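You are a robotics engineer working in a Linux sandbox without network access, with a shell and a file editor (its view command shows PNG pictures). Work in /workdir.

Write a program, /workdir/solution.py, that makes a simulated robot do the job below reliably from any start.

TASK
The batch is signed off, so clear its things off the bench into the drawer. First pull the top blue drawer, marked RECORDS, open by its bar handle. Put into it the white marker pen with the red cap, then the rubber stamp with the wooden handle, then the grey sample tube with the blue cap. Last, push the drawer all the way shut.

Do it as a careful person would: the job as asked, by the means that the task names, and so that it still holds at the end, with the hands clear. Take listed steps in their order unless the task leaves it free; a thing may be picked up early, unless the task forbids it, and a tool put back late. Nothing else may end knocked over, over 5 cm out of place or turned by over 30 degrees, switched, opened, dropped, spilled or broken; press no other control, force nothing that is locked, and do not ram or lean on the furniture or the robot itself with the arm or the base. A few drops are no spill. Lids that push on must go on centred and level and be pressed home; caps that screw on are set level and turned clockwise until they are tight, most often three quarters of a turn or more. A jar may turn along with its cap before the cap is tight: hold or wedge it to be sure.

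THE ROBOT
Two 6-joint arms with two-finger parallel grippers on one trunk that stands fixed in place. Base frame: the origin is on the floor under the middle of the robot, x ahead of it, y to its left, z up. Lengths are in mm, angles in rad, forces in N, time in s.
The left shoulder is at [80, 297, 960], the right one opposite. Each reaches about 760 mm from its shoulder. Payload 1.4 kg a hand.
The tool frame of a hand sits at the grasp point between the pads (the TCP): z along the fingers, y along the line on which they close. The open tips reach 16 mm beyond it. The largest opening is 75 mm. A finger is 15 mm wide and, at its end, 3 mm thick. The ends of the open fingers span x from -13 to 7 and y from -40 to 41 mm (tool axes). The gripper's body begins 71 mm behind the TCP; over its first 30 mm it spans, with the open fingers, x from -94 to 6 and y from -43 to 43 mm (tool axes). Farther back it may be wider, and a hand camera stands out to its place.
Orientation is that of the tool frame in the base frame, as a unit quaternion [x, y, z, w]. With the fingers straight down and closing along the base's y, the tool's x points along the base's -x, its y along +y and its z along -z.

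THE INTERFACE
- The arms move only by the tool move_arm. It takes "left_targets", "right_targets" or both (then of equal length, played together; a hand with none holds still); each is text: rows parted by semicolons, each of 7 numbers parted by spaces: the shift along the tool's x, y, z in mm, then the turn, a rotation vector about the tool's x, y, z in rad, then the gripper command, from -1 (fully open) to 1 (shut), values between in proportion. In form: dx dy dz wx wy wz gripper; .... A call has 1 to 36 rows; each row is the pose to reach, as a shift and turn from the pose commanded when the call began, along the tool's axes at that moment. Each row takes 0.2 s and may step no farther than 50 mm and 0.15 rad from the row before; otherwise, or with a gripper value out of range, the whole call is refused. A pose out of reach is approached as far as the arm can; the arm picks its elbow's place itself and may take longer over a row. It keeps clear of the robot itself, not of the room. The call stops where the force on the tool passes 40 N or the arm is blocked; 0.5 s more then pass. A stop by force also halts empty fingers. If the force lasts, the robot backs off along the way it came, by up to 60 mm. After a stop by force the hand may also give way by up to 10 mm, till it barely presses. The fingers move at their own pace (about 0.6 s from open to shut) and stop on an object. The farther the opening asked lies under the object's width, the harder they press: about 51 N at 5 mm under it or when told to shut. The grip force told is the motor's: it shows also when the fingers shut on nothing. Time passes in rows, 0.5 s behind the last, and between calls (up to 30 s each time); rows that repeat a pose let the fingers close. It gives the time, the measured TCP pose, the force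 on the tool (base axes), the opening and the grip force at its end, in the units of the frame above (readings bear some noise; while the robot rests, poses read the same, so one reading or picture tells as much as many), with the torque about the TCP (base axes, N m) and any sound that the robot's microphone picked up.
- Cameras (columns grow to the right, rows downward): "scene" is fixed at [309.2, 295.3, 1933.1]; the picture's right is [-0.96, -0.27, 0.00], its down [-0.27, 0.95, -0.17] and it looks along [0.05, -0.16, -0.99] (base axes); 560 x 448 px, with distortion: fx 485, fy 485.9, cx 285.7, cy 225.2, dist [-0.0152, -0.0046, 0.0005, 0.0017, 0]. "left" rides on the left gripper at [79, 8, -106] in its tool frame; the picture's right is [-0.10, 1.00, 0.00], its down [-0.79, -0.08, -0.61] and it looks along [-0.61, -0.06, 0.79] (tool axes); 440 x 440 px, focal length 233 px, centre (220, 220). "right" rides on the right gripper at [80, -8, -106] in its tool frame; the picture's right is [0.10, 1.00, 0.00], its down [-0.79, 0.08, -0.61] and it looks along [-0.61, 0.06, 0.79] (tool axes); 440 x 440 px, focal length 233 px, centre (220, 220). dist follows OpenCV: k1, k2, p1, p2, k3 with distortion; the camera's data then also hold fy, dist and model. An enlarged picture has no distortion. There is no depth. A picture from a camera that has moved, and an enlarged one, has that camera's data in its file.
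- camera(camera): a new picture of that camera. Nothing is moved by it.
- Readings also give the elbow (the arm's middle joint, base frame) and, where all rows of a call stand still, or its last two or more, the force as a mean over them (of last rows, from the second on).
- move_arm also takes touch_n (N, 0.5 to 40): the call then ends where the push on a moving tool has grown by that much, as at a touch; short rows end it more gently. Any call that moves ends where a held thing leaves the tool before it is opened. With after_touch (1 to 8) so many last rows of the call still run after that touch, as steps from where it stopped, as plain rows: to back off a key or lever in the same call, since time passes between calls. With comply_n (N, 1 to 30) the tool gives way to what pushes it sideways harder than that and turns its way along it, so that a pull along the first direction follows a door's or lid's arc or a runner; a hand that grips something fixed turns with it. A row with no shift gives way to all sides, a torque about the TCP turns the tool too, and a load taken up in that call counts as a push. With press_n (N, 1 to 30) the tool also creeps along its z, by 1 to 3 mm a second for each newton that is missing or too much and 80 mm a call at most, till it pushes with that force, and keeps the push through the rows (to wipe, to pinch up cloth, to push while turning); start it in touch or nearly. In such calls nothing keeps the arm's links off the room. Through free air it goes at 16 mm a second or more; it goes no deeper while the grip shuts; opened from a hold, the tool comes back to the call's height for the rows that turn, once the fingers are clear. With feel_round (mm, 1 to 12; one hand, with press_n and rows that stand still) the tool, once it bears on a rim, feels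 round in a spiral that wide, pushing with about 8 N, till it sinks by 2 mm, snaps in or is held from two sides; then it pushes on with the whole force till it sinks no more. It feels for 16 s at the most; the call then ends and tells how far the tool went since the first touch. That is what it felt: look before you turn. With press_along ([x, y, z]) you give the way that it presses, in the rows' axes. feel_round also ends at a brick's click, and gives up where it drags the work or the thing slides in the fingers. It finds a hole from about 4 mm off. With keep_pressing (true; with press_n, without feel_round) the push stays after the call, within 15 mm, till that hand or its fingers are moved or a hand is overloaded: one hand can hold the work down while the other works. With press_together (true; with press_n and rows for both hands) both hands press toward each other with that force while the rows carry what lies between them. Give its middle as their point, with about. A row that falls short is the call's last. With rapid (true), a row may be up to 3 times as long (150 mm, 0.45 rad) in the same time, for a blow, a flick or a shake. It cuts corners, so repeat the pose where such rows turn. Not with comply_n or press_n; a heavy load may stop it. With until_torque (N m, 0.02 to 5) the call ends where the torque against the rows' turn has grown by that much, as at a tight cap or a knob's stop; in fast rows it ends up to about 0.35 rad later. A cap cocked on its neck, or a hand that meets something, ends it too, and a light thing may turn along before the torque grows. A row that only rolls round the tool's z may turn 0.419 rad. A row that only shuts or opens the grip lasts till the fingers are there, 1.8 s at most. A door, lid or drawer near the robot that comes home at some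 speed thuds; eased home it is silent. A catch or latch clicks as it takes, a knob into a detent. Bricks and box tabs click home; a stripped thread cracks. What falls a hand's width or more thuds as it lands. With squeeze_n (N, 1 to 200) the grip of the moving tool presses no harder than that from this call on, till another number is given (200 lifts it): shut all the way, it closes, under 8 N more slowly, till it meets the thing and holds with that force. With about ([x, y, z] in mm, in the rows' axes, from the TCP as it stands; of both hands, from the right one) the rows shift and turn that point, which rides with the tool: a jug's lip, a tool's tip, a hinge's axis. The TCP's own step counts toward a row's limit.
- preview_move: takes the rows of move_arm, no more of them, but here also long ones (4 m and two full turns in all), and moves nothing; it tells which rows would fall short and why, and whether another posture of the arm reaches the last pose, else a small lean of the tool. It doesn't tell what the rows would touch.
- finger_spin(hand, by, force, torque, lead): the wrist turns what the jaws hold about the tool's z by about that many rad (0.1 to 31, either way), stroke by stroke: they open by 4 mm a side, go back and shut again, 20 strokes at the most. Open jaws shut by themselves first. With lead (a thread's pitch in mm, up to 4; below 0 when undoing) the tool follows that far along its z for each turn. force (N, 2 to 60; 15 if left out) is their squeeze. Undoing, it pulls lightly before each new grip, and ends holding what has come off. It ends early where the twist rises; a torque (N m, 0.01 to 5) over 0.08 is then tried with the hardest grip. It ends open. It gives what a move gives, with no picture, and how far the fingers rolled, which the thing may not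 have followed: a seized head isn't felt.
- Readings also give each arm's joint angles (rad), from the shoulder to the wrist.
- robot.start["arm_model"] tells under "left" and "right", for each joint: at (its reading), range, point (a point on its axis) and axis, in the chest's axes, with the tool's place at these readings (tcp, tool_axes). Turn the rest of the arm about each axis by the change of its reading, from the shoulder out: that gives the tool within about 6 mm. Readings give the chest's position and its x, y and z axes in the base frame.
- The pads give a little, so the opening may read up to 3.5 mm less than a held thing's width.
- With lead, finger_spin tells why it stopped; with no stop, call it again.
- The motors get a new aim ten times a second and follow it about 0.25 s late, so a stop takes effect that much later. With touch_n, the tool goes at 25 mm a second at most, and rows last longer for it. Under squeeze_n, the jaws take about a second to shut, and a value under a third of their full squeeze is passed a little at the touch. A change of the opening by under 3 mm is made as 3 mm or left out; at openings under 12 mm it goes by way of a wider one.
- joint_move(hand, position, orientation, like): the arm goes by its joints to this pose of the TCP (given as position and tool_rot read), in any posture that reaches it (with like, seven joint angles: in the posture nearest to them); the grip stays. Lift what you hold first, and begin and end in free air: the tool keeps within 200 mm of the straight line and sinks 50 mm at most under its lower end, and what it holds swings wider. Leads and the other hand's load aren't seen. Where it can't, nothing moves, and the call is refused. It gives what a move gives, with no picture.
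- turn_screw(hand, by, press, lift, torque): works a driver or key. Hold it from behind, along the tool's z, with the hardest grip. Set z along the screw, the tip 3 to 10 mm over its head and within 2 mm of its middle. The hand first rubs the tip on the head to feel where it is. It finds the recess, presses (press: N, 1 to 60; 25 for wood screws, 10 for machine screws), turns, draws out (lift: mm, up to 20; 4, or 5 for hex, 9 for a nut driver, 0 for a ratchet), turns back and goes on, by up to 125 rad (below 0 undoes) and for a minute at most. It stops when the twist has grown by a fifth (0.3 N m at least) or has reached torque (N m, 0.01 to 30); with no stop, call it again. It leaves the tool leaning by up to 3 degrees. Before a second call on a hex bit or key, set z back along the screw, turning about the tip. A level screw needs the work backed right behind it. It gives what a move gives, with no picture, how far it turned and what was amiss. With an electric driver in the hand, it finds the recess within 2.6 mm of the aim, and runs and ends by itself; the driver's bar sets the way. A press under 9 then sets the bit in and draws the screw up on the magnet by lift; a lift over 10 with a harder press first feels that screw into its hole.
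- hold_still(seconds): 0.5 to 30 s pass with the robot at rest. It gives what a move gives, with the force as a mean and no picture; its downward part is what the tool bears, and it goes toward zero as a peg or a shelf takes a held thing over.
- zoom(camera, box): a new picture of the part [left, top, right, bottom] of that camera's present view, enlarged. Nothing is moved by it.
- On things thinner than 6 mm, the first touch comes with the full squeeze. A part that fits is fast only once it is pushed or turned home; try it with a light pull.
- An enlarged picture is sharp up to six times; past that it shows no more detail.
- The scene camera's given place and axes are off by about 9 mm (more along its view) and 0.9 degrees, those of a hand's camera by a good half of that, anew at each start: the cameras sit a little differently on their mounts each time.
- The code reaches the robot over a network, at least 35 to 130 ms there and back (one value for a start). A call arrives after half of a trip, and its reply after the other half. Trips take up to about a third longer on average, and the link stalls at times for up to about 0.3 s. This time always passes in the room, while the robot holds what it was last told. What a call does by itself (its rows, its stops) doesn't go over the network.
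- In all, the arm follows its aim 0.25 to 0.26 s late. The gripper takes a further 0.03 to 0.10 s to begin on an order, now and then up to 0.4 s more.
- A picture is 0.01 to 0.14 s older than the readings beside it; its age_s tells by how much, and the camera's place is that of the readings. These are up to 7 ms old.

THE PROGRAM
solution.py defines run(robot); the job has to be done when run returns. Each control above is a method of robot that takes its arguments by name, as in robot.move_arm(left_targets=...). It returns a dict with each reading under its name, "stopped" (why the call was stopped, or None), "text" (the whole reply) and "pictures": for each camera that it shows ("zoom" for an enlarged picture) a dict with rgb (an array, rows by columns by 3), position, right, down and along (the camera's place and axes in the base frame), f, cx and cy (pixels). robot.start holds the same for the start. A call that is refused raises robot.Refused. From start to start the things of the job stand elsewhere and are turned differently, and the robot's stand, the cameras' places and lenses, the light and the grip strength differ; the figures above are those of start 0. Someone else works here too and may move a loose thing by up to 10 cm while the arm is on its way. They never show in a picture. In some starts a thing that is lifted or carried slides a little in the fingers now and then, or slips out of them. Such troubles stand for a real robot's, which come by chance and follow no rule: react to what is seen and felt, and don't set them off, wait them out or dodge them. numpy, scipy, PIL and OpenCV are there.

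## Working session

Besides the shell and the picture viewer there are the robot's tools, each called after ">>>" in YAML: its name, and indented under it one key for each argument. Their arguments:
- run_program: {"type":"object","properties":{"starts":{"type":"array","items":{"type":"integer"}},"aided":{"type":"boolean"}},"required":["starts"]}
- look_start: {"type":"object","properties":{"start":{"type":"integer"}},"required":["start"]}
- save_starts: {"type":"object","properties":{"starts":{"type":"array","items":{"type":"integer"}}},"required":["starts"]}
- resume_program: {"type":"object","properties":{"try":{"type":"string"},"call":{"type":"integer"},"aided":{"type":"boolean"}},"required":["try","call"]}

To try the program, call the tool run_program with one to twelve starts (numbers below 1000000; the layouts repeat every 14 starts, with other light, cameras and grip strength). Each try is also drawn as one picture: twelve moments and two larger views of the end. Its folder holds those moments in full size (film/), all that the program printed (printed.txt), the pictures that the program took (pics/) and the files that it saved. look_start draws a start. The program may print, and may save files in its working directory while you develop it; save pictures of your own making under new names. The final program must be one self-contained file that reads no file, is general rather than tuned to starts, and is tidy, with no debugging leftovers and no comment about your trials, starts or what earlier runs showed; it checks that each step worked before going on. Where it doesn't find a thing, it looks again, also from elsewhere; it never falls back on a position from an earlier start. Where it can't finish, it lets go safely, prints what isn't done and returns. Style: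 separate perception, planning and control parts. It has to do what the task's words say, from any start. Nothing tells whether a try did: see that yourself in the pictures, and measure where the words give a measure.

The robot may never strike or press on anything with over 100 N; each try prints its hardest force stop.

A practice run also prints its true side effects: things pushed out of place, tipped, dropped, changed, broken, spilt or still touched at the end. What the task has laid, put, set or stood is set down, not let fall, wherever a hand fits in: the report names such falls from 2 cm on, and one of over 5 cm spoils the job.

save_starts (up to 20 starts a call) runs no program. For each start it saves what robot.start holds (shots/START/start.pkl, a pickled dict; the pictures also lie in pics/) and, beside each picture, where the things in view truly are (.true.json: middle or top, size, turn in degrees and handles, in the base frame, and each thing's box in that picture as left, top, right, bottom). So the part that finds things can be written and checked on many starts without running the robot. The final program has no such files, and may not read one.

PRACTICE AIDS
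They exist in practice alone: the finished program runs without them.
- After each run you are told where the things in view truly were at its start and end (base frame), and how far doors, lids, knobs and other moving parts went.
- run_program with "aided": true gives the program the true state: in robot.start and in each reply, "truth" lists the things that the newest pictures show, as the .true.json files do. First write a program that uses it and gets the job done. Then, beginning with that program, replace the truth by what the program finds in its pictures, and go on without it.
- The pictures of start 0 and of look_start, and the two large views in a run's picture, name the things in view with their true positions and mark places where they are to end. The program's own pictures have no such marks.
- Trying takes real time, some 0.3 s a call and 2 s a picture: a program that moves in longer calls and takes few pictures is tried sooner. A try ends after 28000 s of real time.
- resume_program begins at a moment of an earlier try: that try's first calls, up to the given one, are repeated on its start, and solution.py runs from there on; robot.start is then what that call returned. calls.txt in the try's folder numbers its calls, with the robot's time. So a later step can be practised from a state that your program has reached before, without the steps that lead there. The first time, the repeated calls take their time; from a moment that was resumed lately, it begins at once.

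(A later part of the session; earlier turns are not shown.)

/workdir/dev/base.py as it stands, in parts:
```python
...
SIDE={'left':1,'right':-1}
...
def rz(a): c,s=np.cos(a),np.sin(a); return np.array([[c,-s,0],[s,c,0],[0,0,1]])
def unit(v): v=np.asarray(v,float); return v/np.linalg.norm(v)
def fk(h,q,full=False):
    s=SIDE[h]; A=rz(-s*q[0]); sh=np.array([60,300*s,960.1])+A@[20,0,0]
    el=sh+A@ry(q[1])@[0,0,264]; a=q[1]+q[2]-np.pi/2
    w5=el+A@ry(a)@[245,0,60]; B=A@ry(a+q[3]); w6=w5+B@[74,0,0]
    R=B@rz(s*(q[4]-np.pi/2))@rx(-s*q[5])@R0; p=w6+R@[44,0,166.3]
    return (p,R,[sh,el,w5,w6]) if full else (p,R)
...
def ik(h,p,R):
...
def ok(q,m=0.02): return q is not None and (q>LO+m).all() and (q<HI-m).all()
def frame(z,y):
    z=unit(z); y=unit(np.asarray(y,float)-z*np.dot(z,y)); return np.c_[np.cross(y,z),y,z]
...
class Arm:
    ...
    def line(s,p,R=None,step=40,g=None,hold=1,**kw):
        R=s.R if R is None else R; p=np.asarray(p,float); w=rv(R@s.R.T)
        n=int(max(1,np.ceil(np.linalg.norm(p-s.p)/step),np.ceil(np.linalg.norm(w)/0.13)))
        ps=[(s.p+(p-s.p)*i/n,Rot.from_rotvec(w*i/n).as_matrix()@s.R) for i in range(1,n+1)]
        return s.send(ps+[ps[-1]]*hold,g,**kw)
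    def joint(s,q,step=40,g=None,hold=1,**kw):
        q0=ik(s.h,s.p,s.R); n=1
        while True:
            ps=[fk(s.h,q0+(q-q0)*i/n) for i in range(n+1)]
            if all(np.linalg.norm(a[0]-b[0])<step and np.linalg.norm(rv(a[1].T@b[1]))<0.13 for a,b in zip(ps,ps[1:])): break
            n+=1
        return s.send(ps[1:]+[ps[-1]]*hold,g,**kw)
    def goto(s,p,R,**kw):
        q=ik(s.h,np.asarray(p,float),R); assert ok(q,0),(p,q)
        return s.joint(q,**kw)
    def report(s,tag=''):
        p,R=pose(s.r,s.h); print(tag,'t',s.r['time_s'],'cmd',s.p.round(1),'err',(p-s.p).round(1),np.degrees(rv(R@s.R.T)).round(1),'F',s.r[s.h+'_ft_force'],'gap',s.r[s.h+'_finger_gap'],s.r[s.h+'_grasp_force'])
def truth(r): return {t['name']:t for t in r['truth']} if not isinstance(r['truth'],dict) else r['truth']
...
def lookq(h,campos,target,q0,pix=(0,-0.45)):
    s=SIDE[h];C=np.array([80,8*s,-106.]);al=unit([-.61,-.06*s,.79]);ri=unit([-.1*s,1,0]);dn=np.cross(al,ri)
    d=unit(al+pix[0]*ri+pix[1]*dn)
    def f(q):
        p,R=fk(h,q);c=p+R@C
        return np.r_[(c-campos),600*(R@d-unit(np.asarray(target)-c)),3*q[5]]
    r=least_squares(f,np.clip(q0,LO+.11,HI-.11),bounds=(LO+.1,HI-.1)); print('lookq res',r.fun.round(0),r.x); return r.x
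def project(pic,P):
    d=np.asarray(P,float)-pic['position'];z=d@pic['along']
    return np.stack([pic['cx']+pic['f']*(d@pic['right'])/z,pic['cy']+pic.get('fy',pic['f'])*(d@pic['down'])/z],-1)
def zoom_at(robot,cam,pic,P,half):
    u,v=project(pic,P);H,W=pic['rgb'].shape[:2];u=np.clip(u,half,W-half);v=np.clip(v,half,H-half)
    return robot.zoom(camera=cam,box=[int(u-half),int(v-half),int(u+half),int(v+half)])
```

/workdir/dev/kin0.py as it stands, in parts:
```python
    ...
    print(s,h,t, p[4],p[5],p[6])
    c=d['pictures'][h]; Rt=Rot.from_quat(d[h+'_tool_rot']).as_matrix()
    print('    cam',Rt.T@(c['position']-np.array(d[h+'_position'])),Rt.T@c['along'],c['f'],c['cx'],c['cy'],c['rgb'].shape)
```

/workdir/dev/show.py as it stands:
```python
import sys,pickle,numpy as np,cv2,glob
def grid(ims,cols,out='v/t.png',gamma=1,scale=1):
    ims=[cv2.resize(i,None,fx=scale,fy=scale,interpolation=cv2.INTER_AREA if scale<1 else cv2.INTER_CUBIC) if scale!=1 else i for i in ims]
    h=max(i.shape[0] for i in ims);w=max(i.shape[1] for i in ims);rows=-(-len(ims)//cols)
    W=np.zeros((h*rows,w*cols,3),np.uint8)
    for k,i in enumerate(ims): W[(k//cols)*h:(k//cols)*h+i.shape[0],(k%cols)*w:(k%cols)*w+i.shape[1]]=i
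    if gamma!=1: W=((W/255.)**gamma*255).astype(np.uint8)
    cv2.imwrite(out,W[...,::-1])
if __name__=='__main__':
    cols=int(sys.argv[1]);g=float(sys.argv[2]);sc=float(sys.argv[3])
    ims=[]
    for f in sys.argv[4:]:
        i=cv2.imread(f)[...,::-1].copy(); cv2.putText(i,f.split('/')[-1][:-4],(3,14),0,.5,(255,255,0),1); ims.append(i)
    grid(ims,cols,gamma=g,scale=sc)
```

>>> run_program:
  starts: [9]
  aided: true

```text
start 9: the program ran to its end; ended at 5 s after 6 calls; force stops 0; side effects: none; picture: runs/005_start9/film.png
truly, at the start (base frame, mm): top right drawer middle [771.0, -5.0, 702.0], slid to 0.0 (shut 0.0, open 400.0); marker pen middle [626.0, 497.0, 859.0], turned -106.0 degrees; rubber stamp middle [754.0, 189.0, 889.0], turned 177.0 degrees; short tool tube middle [646.0, 373.0, 897.0], turned 157.0 degrees; clamp switch middle [723.0, -285.0, 950.0], turned to 0.0 degrees (shut 0.0, open 60.0); time dial middle [723.0, -195.0, 950.0], turned to 0.0 degrees (shut 0.0, open 120.0); park key middle [726.0, -290.0, 1050.0], slid to -0.0 (shut 0.0, open 4.0); reference key middle [726.0, -225.0, 1050.0], slid to -0.0 (shut 0.0, open 4.0); main switch middle [724.0, -105.0, 950.0], turned to 90.0 degrees (shut 0.0, open 90.0); tube cap middle [646.0, 373.0, 940.0], turned 157.0 degrees; emergency stop middle [703.0, -330.0, 1130.0], slid to -0.0 (shut 0.0, open 8.0); stop key middle [726.0, -160.0, 1050.0], slid to -0.0 (shut 0.0, open 4.0); start key middle [726.0, -95.0, 1050.0], slid to -0.0 (shut 0.0, open 4.0)
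truly, at the end (base frame, mm): top right drawer middle [771.0, -5.0, 702.0], slid to 0.0 (shut 0.0, open 400.0); marker pen middle [626.0, 497.0, 859.0], turned -106.0 degrees; rubber stamp middle [754.0, 189.0, 889.0], turned 177.0 degrees; short tool tube middle [646.0, 373.0, 897.0], turned 157.0 degrees; main switch middle [724.0, -105.0, 950.0], turned to 90.0 degrees (shut 0.0, open 90.0); clamp switch middle [723.0, -285.0, 950.0], turned to 0.0 degrees (shut 0.0, open 60.0); time dial middle [723.0, -195.0, 950.0], turned to 0.0 degrees (shut 0.0, open 120.0); second right drawer middle [770.0, -5.0, 575.0], slid to 0.0 (shut 0.0, open 400.0); park key middle [726.0, -290.0, 1050.0], slid to -0.0 (shut 0.0, open 4.0); reference key middle [726.0, -225.0, 1050.0], slid to -0.0 (shut 0.0, open 4.0); start key middle [726.0, -95.0, 1050.0], slid to -0.0 (shut 0.0, open 4.0); emergency stop middle [703.0, -330.0, 1130.0], slid to -0.0 (shut 0.0, open 8.0); stop key middle [726.0, -160.0, 1050.0], slid to -0.0 (shut 0.0, open 4.0); tube cap middle [646.0, 373.0, 940.0], turned 157.0 degrees
truly, parts that move: top right drawer slides from 0 (shut) to 400 (open) mm: 0 at the start, 0 to 0 on the way, 0 at the end; clamp switch turns from 0 (shut) to 60 (open) degrees: 0 at the start, 0 to 0 on the way, 0 at the end; time dial turns from 0 (shut) to 120 (open) degrees: 0 at the start, 0 to 0 on the way, 0 at the end; park key slides from 0 (shut) to 4 (open) mm: -0 at the start, -0 to -0 on the way, -0 at the end; reference key slides from 0 (shut) to 4 (open) mm: -0 at the start, -0 to -0 on the way, -0 at the end; main switch turns from 0 (shut) to 90 (open) degrees: 90 at the start, 90 to 90 on the way, 90 at the end; emergency stop slides from 0 (shut) to 8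 (open) mm: -0 at the start, -0 to -0 on the way, -0 at the end; stop key slides from 0 (shut) to 4 (open) mm: -0 at the start, -0 to -0 on the way, -0 at the end
 0.0
[{'name': 'top right drawer', 'centre': [771.0, -5.0, 702.0], 'handles': [[569.0, -5.0, 742.0]], 'moves': 'slides', 'axis': [-1.0, 0.0, 0.0], 'now': 0.0, 'shut_open': [0.0, 400.0]}, {'name': 'marker pen', 'centre': [626.0, 497.0, 859.0], 'size': [135.0, 20.0, 18.0], 'yaw': -106.0, 'tilt': 0, 'foot_top_z': [850.0, 868.0]}, {'name': 'rubber stamp', 'centre': [754.0, 189.0, 889.0], 'size': [62.0, 32.0, 78.0], 'yaw': 177.0, 'tilt': 0, 'foot_top_z': [850.0, 928.0], 'handles': [[754.0, 189.0, 911.0]]}, {'name': 'short tool tube', 'centre': [646.0, 373.0, 897.0], 'size': [28.0, 28.0, 94.0], 'yaw': 157.0, 'tilt': 0, 'foot_top_z': [850.0, 944.0]}, {'name': 'main switch', 'centre': [724.0, -105.0, 950.0], 'handles': [[716.0, -105.0, 950.0]], 'moves': 'turns', 'axis': [1.0, 0.0, 0.0], 'pivot': [735.0, -105.0, 950.0], 'now': 90.0, 'shut_open': [0.0, 90.0]}, {'name': 'clamp switch', 'centre': [723.0, -285.0, 950.0], 'handles': [[716.0, -285.0, 950.0]], 'moves': 'turns', 'axis': [1.0, 0.0, 0.0], 'pivot': [735.0, -285.0, 950.0], 'now': 0.0, 'shut_open': [0.0, 60.0]}, {'name': 'time dial', 'centre': [723.0, -195.0, 950.0], 'handles': [[716.0, -195.0, 950.0]], 'moves': 'turns', 'axis': [1.0, 0.0, 0.0], 'pivot': [735.0, -195.0, 950.0], 'now': 0.0, 'shut_open': [0.0, 120.0]}, {'name': 'second right drawer', 'centre': [770.0, -5.0, 575.0], 'handles': [[569.0, -5.0, 621.0]], 'moves': 'slides', 'axis': [-1.0, 0.0, 0.0], 'now': 0.0, 'shut_open': [0.0, 400.0]}, {'name': 'park key', 'centre': [726.0, -290.0, 1050.0], 'handles': [[723.0, -290.0, 1050.0]], 'moves': 'slides', 'axis': [1.0, 0.0, 0.0], 'now': -0.0, 'shut_open': [0.0, 4.0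]}, {'name': 'reference key', 'centre': [726.0, -225.0, 1050.0], 'handles': [[723.0, -225.0, 1050.0]], 'moves': 'slides', 'axis': [1.0, 0.0, 0.0], 'now': -0.0, 'shut_open': [0.0, 4.0]}, {'name': 'start key', 'centre': [726.0, -95.0, 1050.0], 'handles': [[723.0, -95.0, 1050.0]], 'moves': 'slides', 'axis': [1.0, 0.0, 0.0], 'now': -0.0, 'shut_open': [0.0, 4.0]}, {'name': 'emergency stop', 'centre': [703.0, -330.0, 1130.0], 'handles': [[700.0, -330.0, 1130.0]], 'moves': 'slides', 'axis': [1.0, 0.0, 0.0], 'now': -0.0, 'shut_open': [0.0, 8.0]}, {'name': 'stop key', 'centre': [726.0, -160.0, 1050.0], 'handles': [[723.0, -160.0, 1050.0]], 'moves': 'slides', 'axis': [1.0, 0.0, 0.0], 'now': -0.0, 'shut_open': [0.0, 4.0]}, {'name': 'tube cap', 'centre': [646.0, 373.0, 940.0], 'size': [33.0, 32.0, 14.0], 'yaw': 157.0, 'tilt': 0, 'foot_top_z': [933.0, 947.0]}]
```

```bash
cd /workdir; python3 dev/show.py 2 0.7 1.2 runs/005_start9/pics/00[1-9]_*.png
```

```text
(no output)
```

View /workdir/v/t.png

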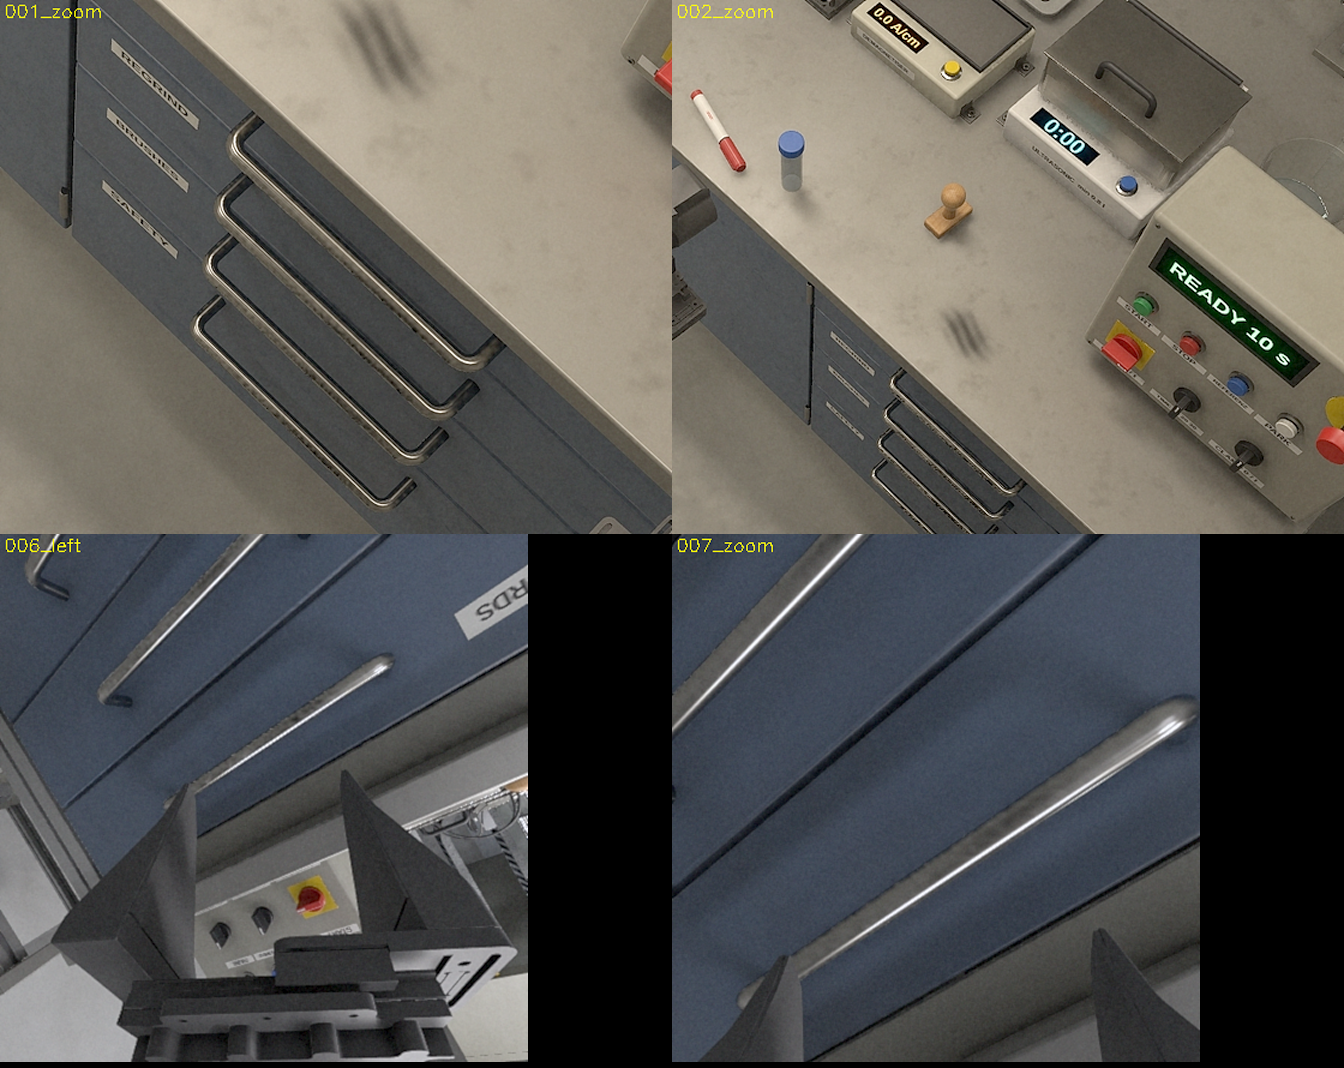

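```bash
cd /workdir; cat > dev/m1.py <<'E'
exec(open('/workdir/dev/base.py').read())
log=pickle.load(open('runs/005_start9/log.pkl','rb'))
def ray(pic,uv): return unit(pic['along']+pic['right']*(uv[0]-pic['cx'])/pic['f']+pic['down']*(uv[1]-pic['cy'])/pic['f'])
def adj(pic,x):
    D=Rot.from_rotvec(x[:3]).as_matrix(); o=dict(pic); o['position']=pic['position']+x[3:6]
    for k in('right','down','along'): o[k]=D@pic[k]
    return o
S=1.2
obs=[(1,(791-672,141),(646,373,947)),(1,(954-672,196),(754,189,911)),(1,(1141-672,305),(723,-95,1050)),(1,(1187-672,346),(723,-160,1050)),(1,(1236-672,386),(723,-225,1050)),(1,(1285-672,428),(723,-290,1050)),(1,(718-672,130),(626,497,859)),(1,(953-672,67),(569+327,-5+330,912)),(0,(349,260),(569,-5,742))]
f=lambda x: np.r_[np.concatenate([(project(adj(log[i],x),P)-np.array(uv)/S)/(1 if i else 4) for i,uv,P in obs]),x[:3]/0.015,x[3:]/9]
r=least_squares(f,np.zeros(6));print(r.x,r.fun.round(1))
A=[adj(p,r.x) for p in log[:2]]
def bp(i,uv,ax,val):
    d=ray(A[i],np.array(uv)/S);t=(val-A[i]['position'][ax])/d[ax];return (A[i]['position']+t*d-[569,-5,0]).round(0)
print('edge',bp(0,(150,15),2,850),bp(0,(660,462),2,850))
print('bar',[bp(0,p,2,742) for p in((235,150),(475,364),(349,260),(252,120),(492,345))])
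print('bar2',[bp(0,p,0,569) for p in((222,208),(445,410),(211,264),(199,324))])
print('front lines',[bp(0,p,0,569+42) for p in((78,8),(76,62),(75,125),(73,180),(72,232))])
print('ctl',[bp(1,(p[0]-672,p[1]),0,735) for p in((1088,345),(1160,212),(1297,520))])
print('us',[bp(1,(p[0]-672,p[1]),2,850) for p in((1003,135),(1135,238),(852,35),(960,115))],[bp(1,(p[0]-672,p[1]),2,905) for p in((1008,115),(1145,222))])
E
python3 dev/m1.py
```

```text
[ 0.009  0.003 -0.016 -7.903 -7.415 -3.815] [ 0.4 -0.4 -0.3 -0.8 -0.2  1.3  0.5 -0.1 -0.3  0.3  0.1 -0.1  0.1  1.1 -0.2 -0.7 -0.3 -1.   0.6  0.2 -1.  -0.9 -0.8 -0.4]
edge [-10. 181. 850.] [   1. -235.  850.]
bar [array([  0., 104., 742.]), array([   5., -109.,  742.]), array([ -2.,  -3., 742.]), array([ 24., 111., 742.]), array([  22., -108.,  742.])]
bar2 [array([  0., 106., 630.]), array([   0., -109.,  643.]), array([  0., 106., 508.]), array([  0., 106., 357.])]
front lines [array([ 42., 297., 614.]), array([ 42., 298., 515.]), array([ 42., 298., 387.]), array([ 42., 299., 258.]), array([ 42., 299., 123.])]
ctl [array([166., -57., 879.]), array([ 166.,  -54., 1189.]), array([ 166., -372.,  890.])]
us [array([334., 233., 850.]), array([341.,   5., 850.]), array([304., 493., 850.]), array([316., 295., 850.])] [array([327., 230., 905.]), array([333.,   1., 905.])]
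```

```bash
cd /workdir; cat > dev/t2.py <<'E'
exec(open('/workdir/dev/base.py').read())
lay={0:((618,45),45),3:((689,45),45),5:((689,-25),45),6:((655,519),90),7:((477,187),45),8:((547,187),45),9:((569,-5),0),10:((689,328),45),12:((689,257),45),13:((477,257),45)}
for k,(H,a) in lay.items():
    H=np.r_[H,742.];n=rz(np.radians(a))@[1,0,0];u=np.cross([0,0,1],n)
    for h in SIDE:
        res=[]
        for pitch in (0,10,20,30,40):
          for yaw in (-30,-15,0,15,30):
            for sg in (1,-1):
              for off in (-50,0,50):
                P=np.radians(pitch);z0=n*np.cos(P)-np.array([0,0,np.sin(P)]);y=sg*np.cross(z0,u);z=z0*np.cos(np.radians(yaw))+u*np.sin(np.radians(yaw))
                R=frame(z,y);D=-1
                if not ok(ik(h,H+u*off+n*15,R),.05): continue
                for d in range(0,401,20):
                    if not ok(ik(h,H+u*off-n*d,R),.05): break
                    D=d
                res.append((D,-abs(yaw),pitch,yaw,sg,off))
        res.sort(reverse=True);print(k,h,len([r for r in res if r[0]>=340]),[(r[0],)+r[2:] for r in res[:3]])
E
python3 dev/t2.py
cat > solution.py <<'E'
exec(open('/workdir/dev/base.py').read())
def run(robot):
    T=truth(robot.start); d=T['top right drawer']; H=np.array(d['handles'][0]); n=-unit(d['axis']); u=np.array([-n[1],n[0],0])
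    sc=robot.start['pictures']['scene']; log=[]
    A=Arm(robot,'right'); P=np.radians(25); z=n*np.cos(P)-np.array([0,0,np.sin(P)])
    R=frame(z,np.cross(z,u))
    print(ik('right',H,R))
    A.goto(H-z*120,R);A.report()
    r=robot.camera(camera='right');log.append((A.r,r['pictures']['right']))
    A.line(H-z*40,g=-.5);A.report()
    r=robot.camera(camera='right');log.append((A.r,r['pictures']['right']))
    A.line(H+z*3,step=10);A.report()
    r=robot.camera(camera='right');log.append((A.r,r['pictures']['right']))
    A.line(A.p,g=1,hold=2);A.report()
    r=robot.camera(camera='right');log.append((A.r,r['pictures']['right']))
    for dd in (5,5,10,10,20,50,100,100):
        A.line(A.p-n*dd,step=15,hold=2);A.report();print([v for k,v in A.r.items() if 'sound' in k or 'mean' in k],truth(robot.hold_still(seconds=.5)).get('top right drawer',{}).get('now'))
    A.line(A.p,g=-.5,hold=2);A.report()
    A.line(A.p-z*50);A.report()
    r=robot.camera(camera='scene');log.append((A.r,r['pictures']['scene']))
    log.append((A.r,zoom_at(robot,'scene',sc,H-n*130,140)['pictures']['zoom']))
    L=Arm(robot,'left')
    L.goto([450,120,1000],frame([.2,-.2,-1],[.5,1,0]))
    r=robot.camera(camera='left');log.append((L.r,r['pictures']['left']))
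    pickle.dump(log,open('log.pkl','wb'))
E
```

```text
0 left 1 [(340, 40, -30, 1, 50), (320, 30, -30, 1, 50), (320, 0, -30, -1, -50)]
0 right 22 [(400, 40, 0, 1, 50), (400, 40, 0, 1, 0), (400, 40, 0, 1, -50)]
3 left 2 [(360, 0, -30, -1, 0), (340, 0, -30, -1, 50), (320, 40, -30, 1, 50)]
3 right 6 [(400, 40, 0, -1, 50), (400, 30, -15, 1, 0), (360, 30, 0, -1, 0)]
5 left 0 [(320, 0, -30, -1, 50), (160, 0, -15, -1, 50), (160, 10, -30, -1, 50)]
5 right 18 [(400, 40, 0, 1, 50), (400, 30, 0, 1, 50), (400, 30, 0, 1, 0)]
6 left 0 [(320, 40, -30, 1, 50), (300, 30, -30, 1, 50), (300, 0, -30, -1, 0)]
6 right 0 []
7 left 14 [(400, 40, -15, 1, 50), (400, 40, -15, 1, 0), (400, 40, -30, 1, 50)]
7 right 24 [(400, 40, 0, -1, 50), (400, 40, 15, 1, -50), (400, 40, -15, -1, 50)]
8 left 18 [(400, 40, -15, 1, 50), (400, 40, -15, 1, 0), (400, 30, -15, 1, 50)]
8 right 22 [(400, 40, 0, 1, -50), (400, 40, 0, -1, 50), (400, 40, 15, -1, -50)]
9 left 37 [(400, 40, 0, 1, 50), (400, 40, 0, 1, 0), (400, 40, 0, 1, -50)]
9 right 37 [(400, 40, 0, -1, 50), (400, 40, 0, -1, 0), (400, 40, 0, -1, -50)]
10 left 29 [(400, 40, 0, 1, 50), (400, 30, 0, 1, 50), (400, 30, 0, 1, 0)]
10 right 0 []
12 left 26 [(400, 40, 0, 1, 50), (400, 30, 0, 1, 50), (400, 40, -15, 1, 50)]
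12 right 0 []
13 left 21 [(400, 40, 0, 1, 50), (400, 40, 0, 1, 0), (400, 40, -15, 1, 50)]
13 right 16 [(400, 40, 0, 1, 50), (400, 40, 0, -1, -50), (400, 40, -15, 1, -50)]
```

>>> run_program:
  starts: [0]
  aided: true

```text
start 0: the program ran to its end; ended at 37 s after 30 calls; force stops 0; side effects: none; picture: runs/006_start0/film.png
truly, at the start (base frame, mm): top right drawer middle [761.0, 188.0, 702.0], slid to 0.0 (shut 0.0, open 400.0); marker pen middle [375.0, 483.0, 859.0], turned 170.0 degrees; rubber stamp middle [497.0, 252.0, 889.0], turned -69.0 degrees; short tool tube middle [564.0, 431.0, 897.0], turned -168.0 degrees; tube cap middle [564.0, 431.0, 940.0], turned -168.0 degrees; pulse key middle [616.0, 510.0, 909.0], slid to -0.0 (shut 0.0, open 4.0)
truly, at the end (base frame, mm): top right drawer middle [556.0, -17.0, 702.0], slid to 290.0 (shut 0.0, open 400.0); marker pen middle [375.0, 483.0, 859.0], turned 170.0 degrees; top right drawer top [583.0, 11.0, 677.0], turned -45.0 degrees; rubber stamp middle [497.0, 252.0, 889.0], turned -69.0 degrees; short tool tube middle [564.0, 431.0, 897.0], turned -168.0 degrees; tube cap middle [564.0, 431.0, 940.0], turned -168.0 degrees; start key middle [793.0, 93.0, 1050.0], slid to -0.0 (shut 0.0, open 4.0); main switch middle [798.0, 84.0, 950.0], turned to 90.0 degrees (shut 0.0, open 90.0); stop key middle [839.0, 47.0, 1050.0], slid to -0.0 (shut 0.0, open 4.0); time dial middle [862.0, 20.0, 950.0], turned to 0.0 degrees (shut 0.0, open 120.0); pulse key middle [616.0, 510.0, 909.0], slid to -0.0 (shut 0.0, open 4.0)
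truly, parts that move: top right drawer slides from 0 (shut) to 400 (open) mm: 0 at the start, 0 to 290 on the way, 290 at the end; pulse key slides from 0 (shut) to 4 (open) mm: -0 at the start, -0 to -0 on the way, -0 at the end; main switch turns from 0 (shut) to 90 (open) degrees: 90 at the start, 90 to 90 on the way, 90 at the end; time dial turns from 0 (shut) to 120 (open) degrees: 0 at the start, 0 to 0 on the way, 0 at the end; start key slides from 0 (shut) to 4 (open) mm: -0 at the start, -0 to -0 on the way, -0 at the end; second right drawer slides from 0 (shut) to 400 (open) mm: 0 at the start, 0 to 0 on the way, 0 at the end; stop key slides from 0 (shut) to 4 (open) mm: -0 at the start, -0 to -0 on the way, -0 at the end; clamp switch turns from 0 (shut) to 60 (open) degrees: 0 at the start, 0 to 0 on the way, 0 at the end
[ 0.406  1.341  1.235 -0.54   1.228  1.404]
 t 3.4 cmd [541.1 -31.9 792.7] err [ 3.6 -1.9  4.6] [-0.3 -0.7 -0.4] F [-2.4, -0.6, 3.7] gap 75.1 0.1
 t 4.8 cmd [592.4  19.4 758.9] err [ 0.5 -0.7  9.5] [ 0.3 -1.   0.4] F [-5.6, -2.4, 2.4] gap 55.9 0.0
 t 6.7 cmd [619.9  46.9 740.7] err [ 1.4 -1.   7.1] [ 0.3 -0.8  0.3] F [-5.4, -3.1, 2.8] gap 55.9 0.0
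 t 8.6 cmd [619.9  46.9 740.7] err [-0.5 -2.9 -0.6] [-0.3  0.4 -0.1] F [-1.5, -2.3, 1.4] gap 11.8 51.1
 t 9.9 cmd [616.4  43.4 740.7] err [ 2.9 -0.5 -0.3] [-0.1  0.1 -0.4] F [7.0, 3.6, 0.0] gap 11.8 51.4
[[-0.11, -0.1, 0.01], [9.02, 3.57, -0.06]] 0.4
 t 12.3 cmd [612.9  39.9 740.7] err [ 4.6 -0.1 -0.6] [ 0.3 -0.5 -0.9] F [8.5, 4.1, -0.3] gap 11.8 51.1
[[0.06, 0.22, -0.1], [9.72, 4.99, -0.42]] 3.6
 t 14.6 cmd [605.8  32.8 740.7] err [ 4.7 -0.7 -0.6] [ 0.4 -0.5 -1.3] F [8.1, 3.8, 0.3] gap 11.8 51.0
[[-0.14, 0.14, -0.31], [10.04, 4.9, -0.41]] 13.7
 t 17.2 cmd [598.7  25.7 740.7] err [ 5.7 -0.  -0.8] [ 0.2 -0.7 -1.5] F [8.1, 4.5, 0.6] gap 11.8 51.2
[[0.32, 0.1, -0.3], [8.94, 4.5, -0.61]] 22.6
 t 19.7 cmd [584.6  11.6 740.7] err [ 6.5  0.5 -0.9] [ 0.1 -0.6 -1.7] F [6.8, 4.0, 1.0] gap 11.8 50.6
[[0.18, 0.21, -0.02], [8.5, 4.69, -0.8]] 41.0
 t 22.7 cmd [549.2 -23.8 740.7] err [ 6.8  0.5 -1.7] [ 0.  -0.5 -2. ] F [5.8, 3.7, -0.3] gap 11.8 50.8
[[-0.03, -0.29, 0.41], [6.58, 4.08, -0.4]] 90.7
 t 26.3 cmd [478.5 -94.5 740.7] err [ 6.7  0.6 -2.2] [-0.2 -0.1 -1.9] F [4.2, 3.7, 0.0] gap 11.8 51.3
[[0.11, 0.37, 0.56], [4.81, 4.3, -0.5]] None
 t 29.9 cmd [ 407.8 -165.2  740.7] err [ 5.2  0.6 -2.2] [-0.1  0.3 -1.5] F [2.7, 4.0, 0.9] gap 11.8 50.7
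[[0.09, 0.23, -0.03], [3.08, 4.81, -0.21]] None
 t 33.0 cmd [ 407.8 -165.2  740.7] err [ 5.4  1.  -2.3] [-0.1  0.6 -1.6] F [-0.8, 0.4, 0.3] gap 55.9 0.0
 t 34.3 cmd [ 375.7 -197.3  761.9] err [ 1.1 -0.9 -2.4] [-0.2  0.1 -0.4] F [-0.5, 1.9, -3.1] gap 55.9 0.1
```

```bash
cd /workdir; ls runs/006_start0/pics/*.png; python3 dev/show.py 3 0.7 1 $(ls runs/006_start0/pics/*.png | grep -v 000_ | sed -n '1p;2p;4p;5p;6p;7p')
```

```text
runs/006_start0/pics/000_left.png
runs/006_start0/pics/000_right.png
runs/006_start0/pics/000_scene.png
runs/006_start0/pics/002_right.png
runs/006_start0/pics/004_right.png
runs/006_start0/pics/007_right.png
runs/006_start0/pics/009_right.png
runs/006_start0/pics/032_scene.png
runs/006_start0/pics/033_zoom.png
runs/006_start0/pics/035_left.png
```

View /workdir/v/t.png

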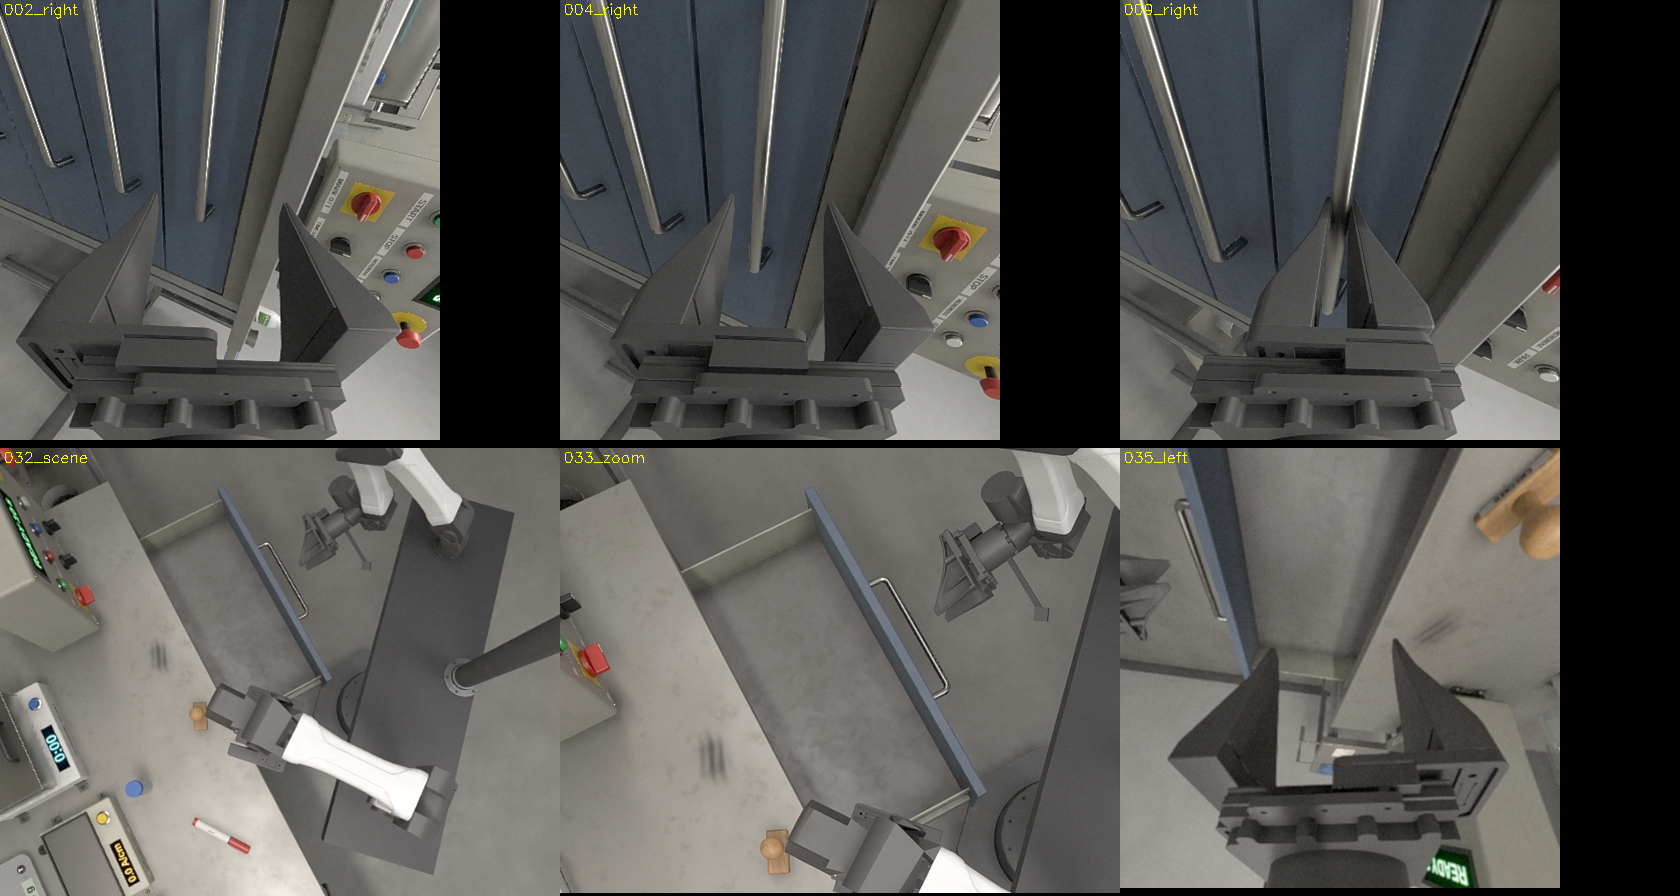

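```bash
cd /workdir; cat > solution.py <<'E'
exec(open('/workdir/dev/base.py').read())
def run(robot):
    T=truth(robot.start); log=[]
    L=Arm(robot,'left'); rng=np.random.default_rng(1)
    P=np.array([T[k]['centre'] for k in ('marker pen','rubber stamp','tube cap','pulse key')]); c=P.mean(0)
    k=0
    while len(log)<24 and k<200000:
        k+=1
        q=np.array([rng.uniform(-1.2,.6),rng.uniform(-.3,1.2),rng.uniform(.5,2.2),rng.uniform(-.3,1.45),rng.uniform(.9,2.2),rng.uniform(-1.9,1.9)])
        p,R=fk('left',q); cam=p+R@[79,8,-106]
        if p[2]<1040 or cam[2]<1060 or p[2]>1200 or (p[0]+p[1])*.707>640 or p[1]<150 or np.hypot(p[0]-60,p[1]-300)<280: continue
        pic=dict(position=cam,right=R@[-.1,1,0],down=R@[-.79,-.08,-.61],along=R@[-.61,-.06,.79],f=233,cx=220,cy=220)
        uv=project(pic,P)
        if ((P-cam)@pic['along']).min()<50: continue
        vis=(uv[:,0]>35)&(uv[:,0]<405)&(uv[:,1]>35)&((uv[:,1]<180)|((abs(uv[:,0]-220)<40)&(uv[:,1]<280))|((abs(uv[:,0]-220)>130)&(uv[:,1]<220)))
        if not vis.all(): continue
        q0=ik('left',L.p,L.R)
        if min(min(fk('left',q0+(q-q0)*t)[0][2] for t in np.linspace(0,1,10)),9999)<1010: continue
        L.joint(q,hold=2)
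        r=robot.camera(camera='left'); log.append((L.r,r['pictures']['left']))
    print(k,len(log))
    pickle.dump((T,log),open('log.pkl','wb'))
E
```

```text
(no output)
```

>>> run_program:
  starts: [0,2,4]
  aided: true

```text
start 0: the program ran to its end; ended at 91 s after 48 calls; force stops 0; side effects: none; picture: runs/007_start0/film.png
truly, at the start (base frame, mm): top right drawer middle [761.0, 188.0, 702.0], slid to 0.0 (shut 0.0, open 400.0); marker pen middle [375.0, 483.0, 859.0], turned 170.0 degrees; rubber stamp middle [497.0, 252.0, 889.0], turned -69.0 degrees; short tool tube middle [564.0, 431.0, 897.0], turned -168.0 degrees; tube cap middle [564.0, 431.0, 940.0], turned -168.0 degrees; pulse key middle [616.0, 510.0, 909.0], slid to -0.0 (shut 0.0, open 4.0)
truly, at the end (base frame, mm): top right drawer middle [761.0, 188.0, 702.0], slid to 0.0 (shut 0.0, open 400.0); marker pen middle [375.0, 483.0, 859.0], turned 170.0 degrees; rubber stamp middle [497.0, 252.0, 889.0], turned -69.0 degrees; short tool tube middle [564.0, 431.0, 897.0], turned -168.0 degrees; tube cap middle [564.0, 431.0, 940.0], turned -168.0 degrees; pulse key middle [616.0, 510.0, 909.0], slid to -0.0 (shut 0.0, open 4.0)
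truly, parts that move: top right drawer slides from 0 (shut) to 400 (open) mm: 0 at the start, 0 to 0 on the way, 0 at the end; pulse key slides from 0 (shut) to 4 (open) mm: -0 at the start, -0 to -0 on the way, -0 at the end; bath lid turns from 0 (shut) to 105 (open) degrees: -0 at the start, -0 to -0 on the way, -0 at the end; start key slides from 0 (shut) to 4 (open) mm: -0 at the start, -0 to -0 on the way, -0 at the end; bath key slides from 0 (shut) to 4 (open) mm: -0 at the start, -0 to -0 on the way, -0 at the end; main switch turns from 0 (shut) to 90 (open) degrees: 90 at the start, 90 to 90 on the way, 90 at the end; stop key slides from 0 (shut) to 4 (open) mm: -0 at the start, -0 to -0 on the way, -0 at the end; bench scale tare button slides from 0 (shut) to 2 (open) mm: -0 at the start, -0 to -0 on the way, -0 at the end
33909 24

start 2: the program ran to its end; ended at 74 s after 48 calls; force stops 0; side effects: none; picture: runs/007_start2/film.png
truly, at the start (base frame, mm): top right drawer middle [761.0, 188.0, 702.0], slid to 0.0 (shut 0.0, open 400.0); marker pen middle [372.0, 485.0, 859.0], turned 174.0 degrees; rubber stamp middle [476.0, 353.0, 889.0], turned 142.0 degrees; short tool tube middle [523.0, 269.0, 897.0], turned 48.0 degrees; tube cap middle [523.0, 269.0, 940.0], turned 48.0 degrees; pulse key middle [616.0, 510.0, 909.0], slid to -0.0 (shut 0.0, open 4.0)
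truly, at the end (base frame, mm): top right drawer middle [761.0, 188.0, 702.0], slid to 0.0 (shut 0.0, open 400.0); marker pen middle [372.0, 485.0, 859.0], turned 174.0 degrees; rubber stamp middle [476.0, 353.0, 889.0], turned 142.0 degrees; short tool tube middle [523.0, 269.0, 897.0], turned 48.0 degrees; tube cap middle [523.0, 269.0, 940.0], turned 48.0 degrees; pulse key middle [616.0, 510.0, 909.0], slid to -0.0 (shut 0.0, open 4.0); bath key middle [832.0, 330.0, 919.0], slid to -0.0 (shut 0.0, open 4.0); bath lid middle [842.0, 439.0, 991.0], turned to -0.0 degrees (shut 0.0, open 105.0)
truly, parts that move: top right drawer slides from 0 (shut) to 400 (open) mm: 0 at the start, 0 to 0 on the way, 0 at the end; pulse key slides from 0 (shut) to 4 (open) mm: -0 at the start, -0 to -0 on the way, -0 at the end; start key slides from 0 (shut) to 4 (open) mm: -0 at the start, -0 to -0 on the way, -0 at the end; main switch turns from 0 (shut) to 90 (open) degrees: 90 at the start, 90 to 90 on the way, 90 at the end; stop key slides from 0 (shut) to 4 (open) mm: -0 at the start, -0 to -0 on the way, -0 at the end; bath lid turns from 0 (shut) to 105 (open) degrees: -0 at the start, -0 to -0 on the way, -0 at the end; bath key slides from 0 (shut) to 4 (open) mm: -0 at the start, -0 to -0 on the way, -0 at the end
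29236 24

start 4: the program ran to its end; ended at 84 s after 48 calls; force stops 0; side effects: none; picture: runs/007_start4/film.png
truly, at the start (base frame, mm): top right drawer middle [761.0, 188.0, 702.0], slid to 0.0 (shut 0.0, open 400.0); marker pen middle [334.0, 500.0, 859.0], turned -104.0 degrees; rubber stamp middle [467.0, 434.0, 889.0], turned -82.0 degrees; short tool tube middle [407.0, 391.0, 897.0], turned -168.0 degrees; tube cap middle [407.0, 391.0, 940.0], turned -168.0 degrees; pulse key middle [616.0, 510.0, 909.0], slid to -0.0 (shut 0.0, open 4.0)
truly, at the end (base frame, mm): top right drawer middle [761.0, 188.0, 702.0], slid to 0.0 (shut 0.0, open 400.0); marker pen middle [334.0, 500.0, 859.0], turned -104.0 degrees; rubber stamp middle [467.0, 434.0, 889.0], turned -82.0 degrees; short tool tube middle [407.0, 391.0, 897.0], turned -168.0 degrees; tube cap middle [407.0, 391.0, 940.0], turned -168.0 degrees; pulse key middle [616.0, 510.0, 909.0], slid to -0.0 (shut 0.0, open 4.0); start key middle [793.0, 93.0, 1050.0], slid to -0.0 (shut 0.0, open 4.0); bath lid middle [842.0, 439.0, 991.0], turned to -0.0 degrees (shut 0.0, open 105.0)
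truly, parts that move: top right drawer slides from 0 (shut) to 400 (open) mm: 0 at the start, 0 to 0 on the way, 0 at the end; pulse key slides from 0 (shut) to 4 (open) mm: -0 at the start, -0 to -0 on the way, -0 at the end; bath lid turns from 0 (shut) to 105 (open) degrees: -0 at the start, -0 to -0 on the way, -0 at the end; start key slides from 0 (shut) to 4 (open) mm: -0 at the start, -0 to -0 on the way, -0 at the end; main switch turns from 0 (shut) to 90 (open) degrees: 90 at the start, 90 to 90 on the way, 90 at the end; bath key slides from 0 (shut) to 4 (open) mm: -0 at the start, -0 to -0 on the way, -0 at the end
17581 24
```

```bash
cd /workdir; cat > dev/g.py <<'E'
exec(open('/workdir/dev/base.py').read())
import cv2,sys; sys.path.insert(0,'dev'); from show import grid
ims=[]
for s in (0,2,4):
    T,log=pickle.load(open(f'runs/007_start{s}/log.pkl','rb'))
    for r,pic in log[1:24:6]:
        im=pic['rgb'].copy()
        for P in [T['marker pen']['centre'],T['rubber stamp']['handles'][0],T['tube cap']['centre'],T['pulse key']['handles'][0]]:
            u,v=project(pic,P); cv2.drawMarker(im,(int(u),int(v)),(0,255,0),cv2.MARKER_CROSS,8)
        ims.append(im)
grid(ims,4,scale=.9)
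E
python3 dev/g.py
```

```text
(no output)
```

View /workdir/v/t.png

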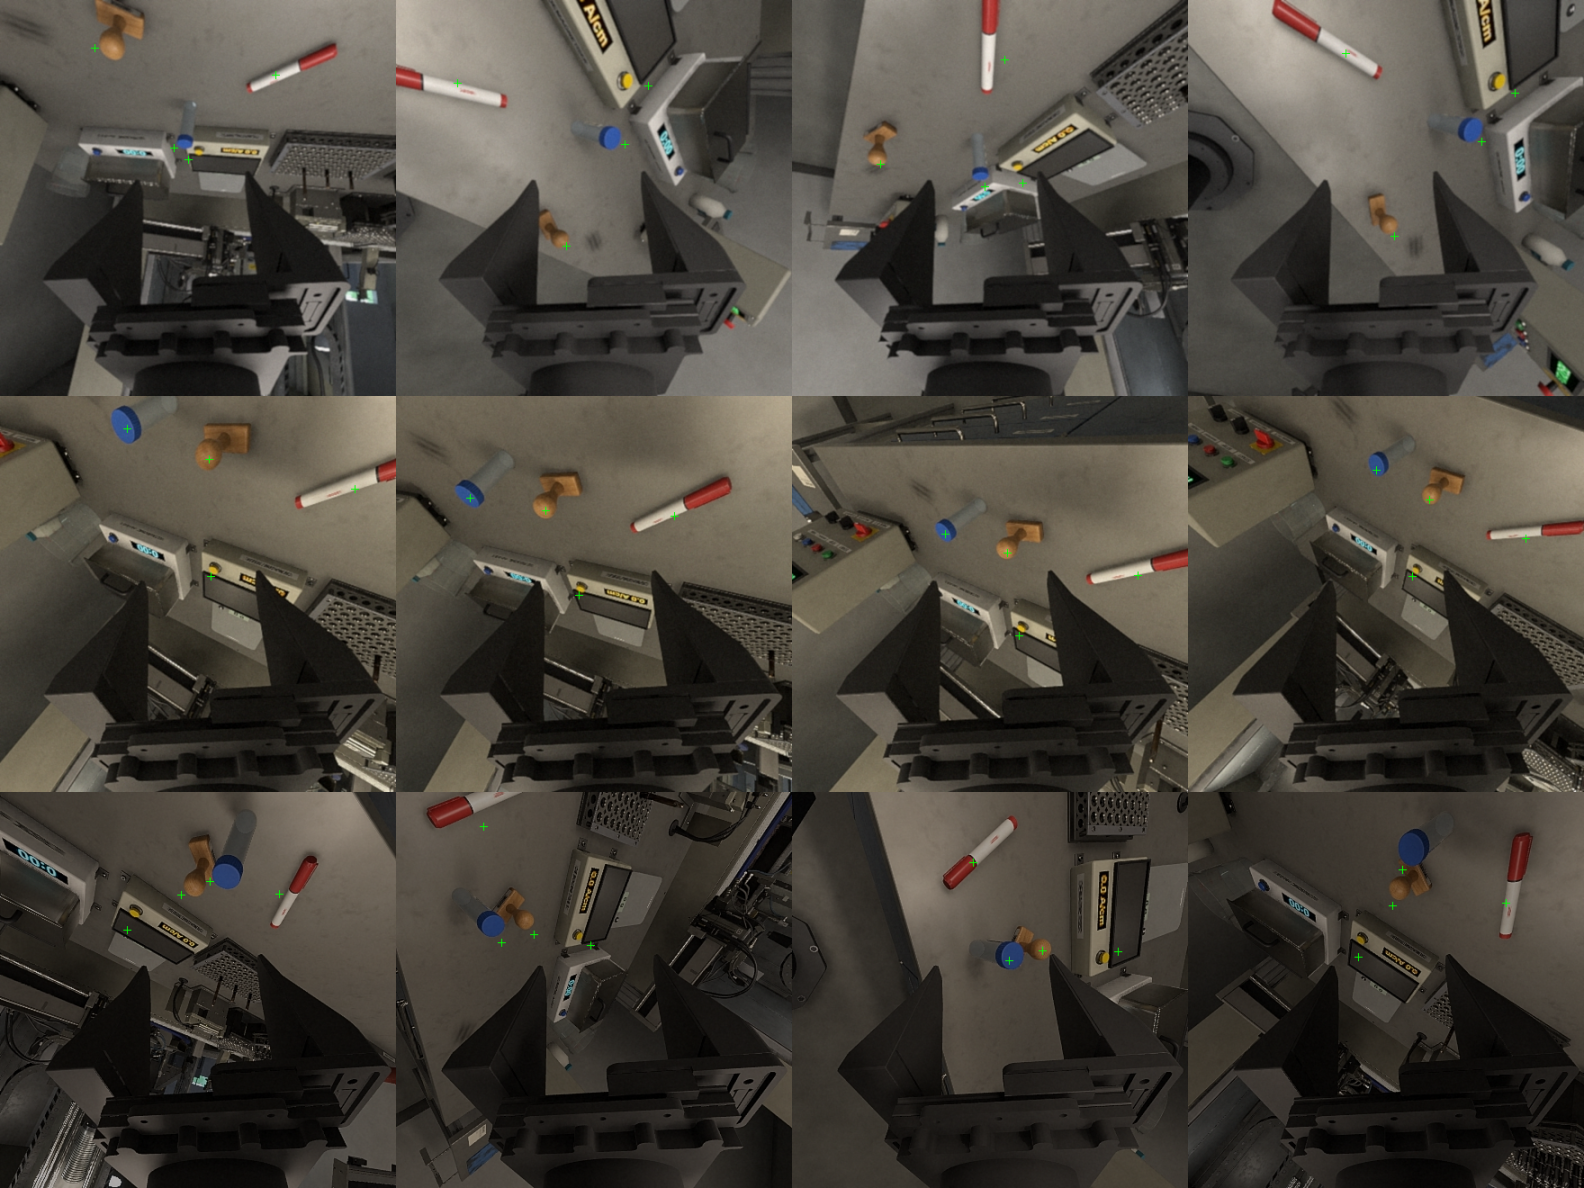

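```bash
cd /workdir; cat > solution.py <<'E'
exec(open('/workdir/dev/base.py').read())
def run(robot):
    T=truth(robot.start); log=[]
    L=Arm(robot,'left'); sc=robot.start['pictures']['scene']
    L.goto([250,330,1020],frame([0,0,-1],[0,1,0]))
    for k in ('marker pen','rubber stamp','short tool tube'):
        log.append(zoom_at(robot,'scene',sc,T[k]['centre'],45)['pictures']['zoom'])
    for k,c in (('marker pen',[330,400,1000]),('rubber stamp',[330,260,930]),('short tool tube',[370,210,930])):
        q=lookq('left',np.array(c,float),T[k]['centre'],ik('left',L.p,L.R),pix=(0,-.15))
        L.joint(q,hold=2); print(L.p)
        pic=robot.camera(camera='left')['pictures']['left']
        log.append(zoom_at(robot,'left',pic,T[k]['centre'],110 if k=='marker pen' else 75)['pictures']['zoom'])
        L.line(L.p+[0,0,60])
    pickle.dump((T,log),open('log.pkl','wb'))
E
python3 - <<'E'
exec(open('/workdir/dev/base.py').read())
for t,c in (([372,485,859],[330,400,1000]),([476,353,889],[330,260,930]),([523,269,897],[370,210,930])):
    q=lookq('left',np.array(c,float),t,np.array([0,0,1.5,1,1.5,0]),pix=(0,-.15));print(fk('left',q)[0])
E
```

```text
lookq res [ 0.  0. -0. -0. -0. -0.  0.] [-0.217  0.677  1.41   1.227  2.147  0.   ]
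[380.298 463.362 894.381]
lookq res [-0.  0. -0. -0.  0. -0.  0.] [0.363 0.501 1.889 0.449 2.729 0.   ]
[448.598 315.422 906.272]
lookq res [ 0.  0. -0. -0.  0. -0. -0.] [ 0.456  0.526  1.745  0.364  2.593 -0.   ]
[497.844 243.403 914.501]
```

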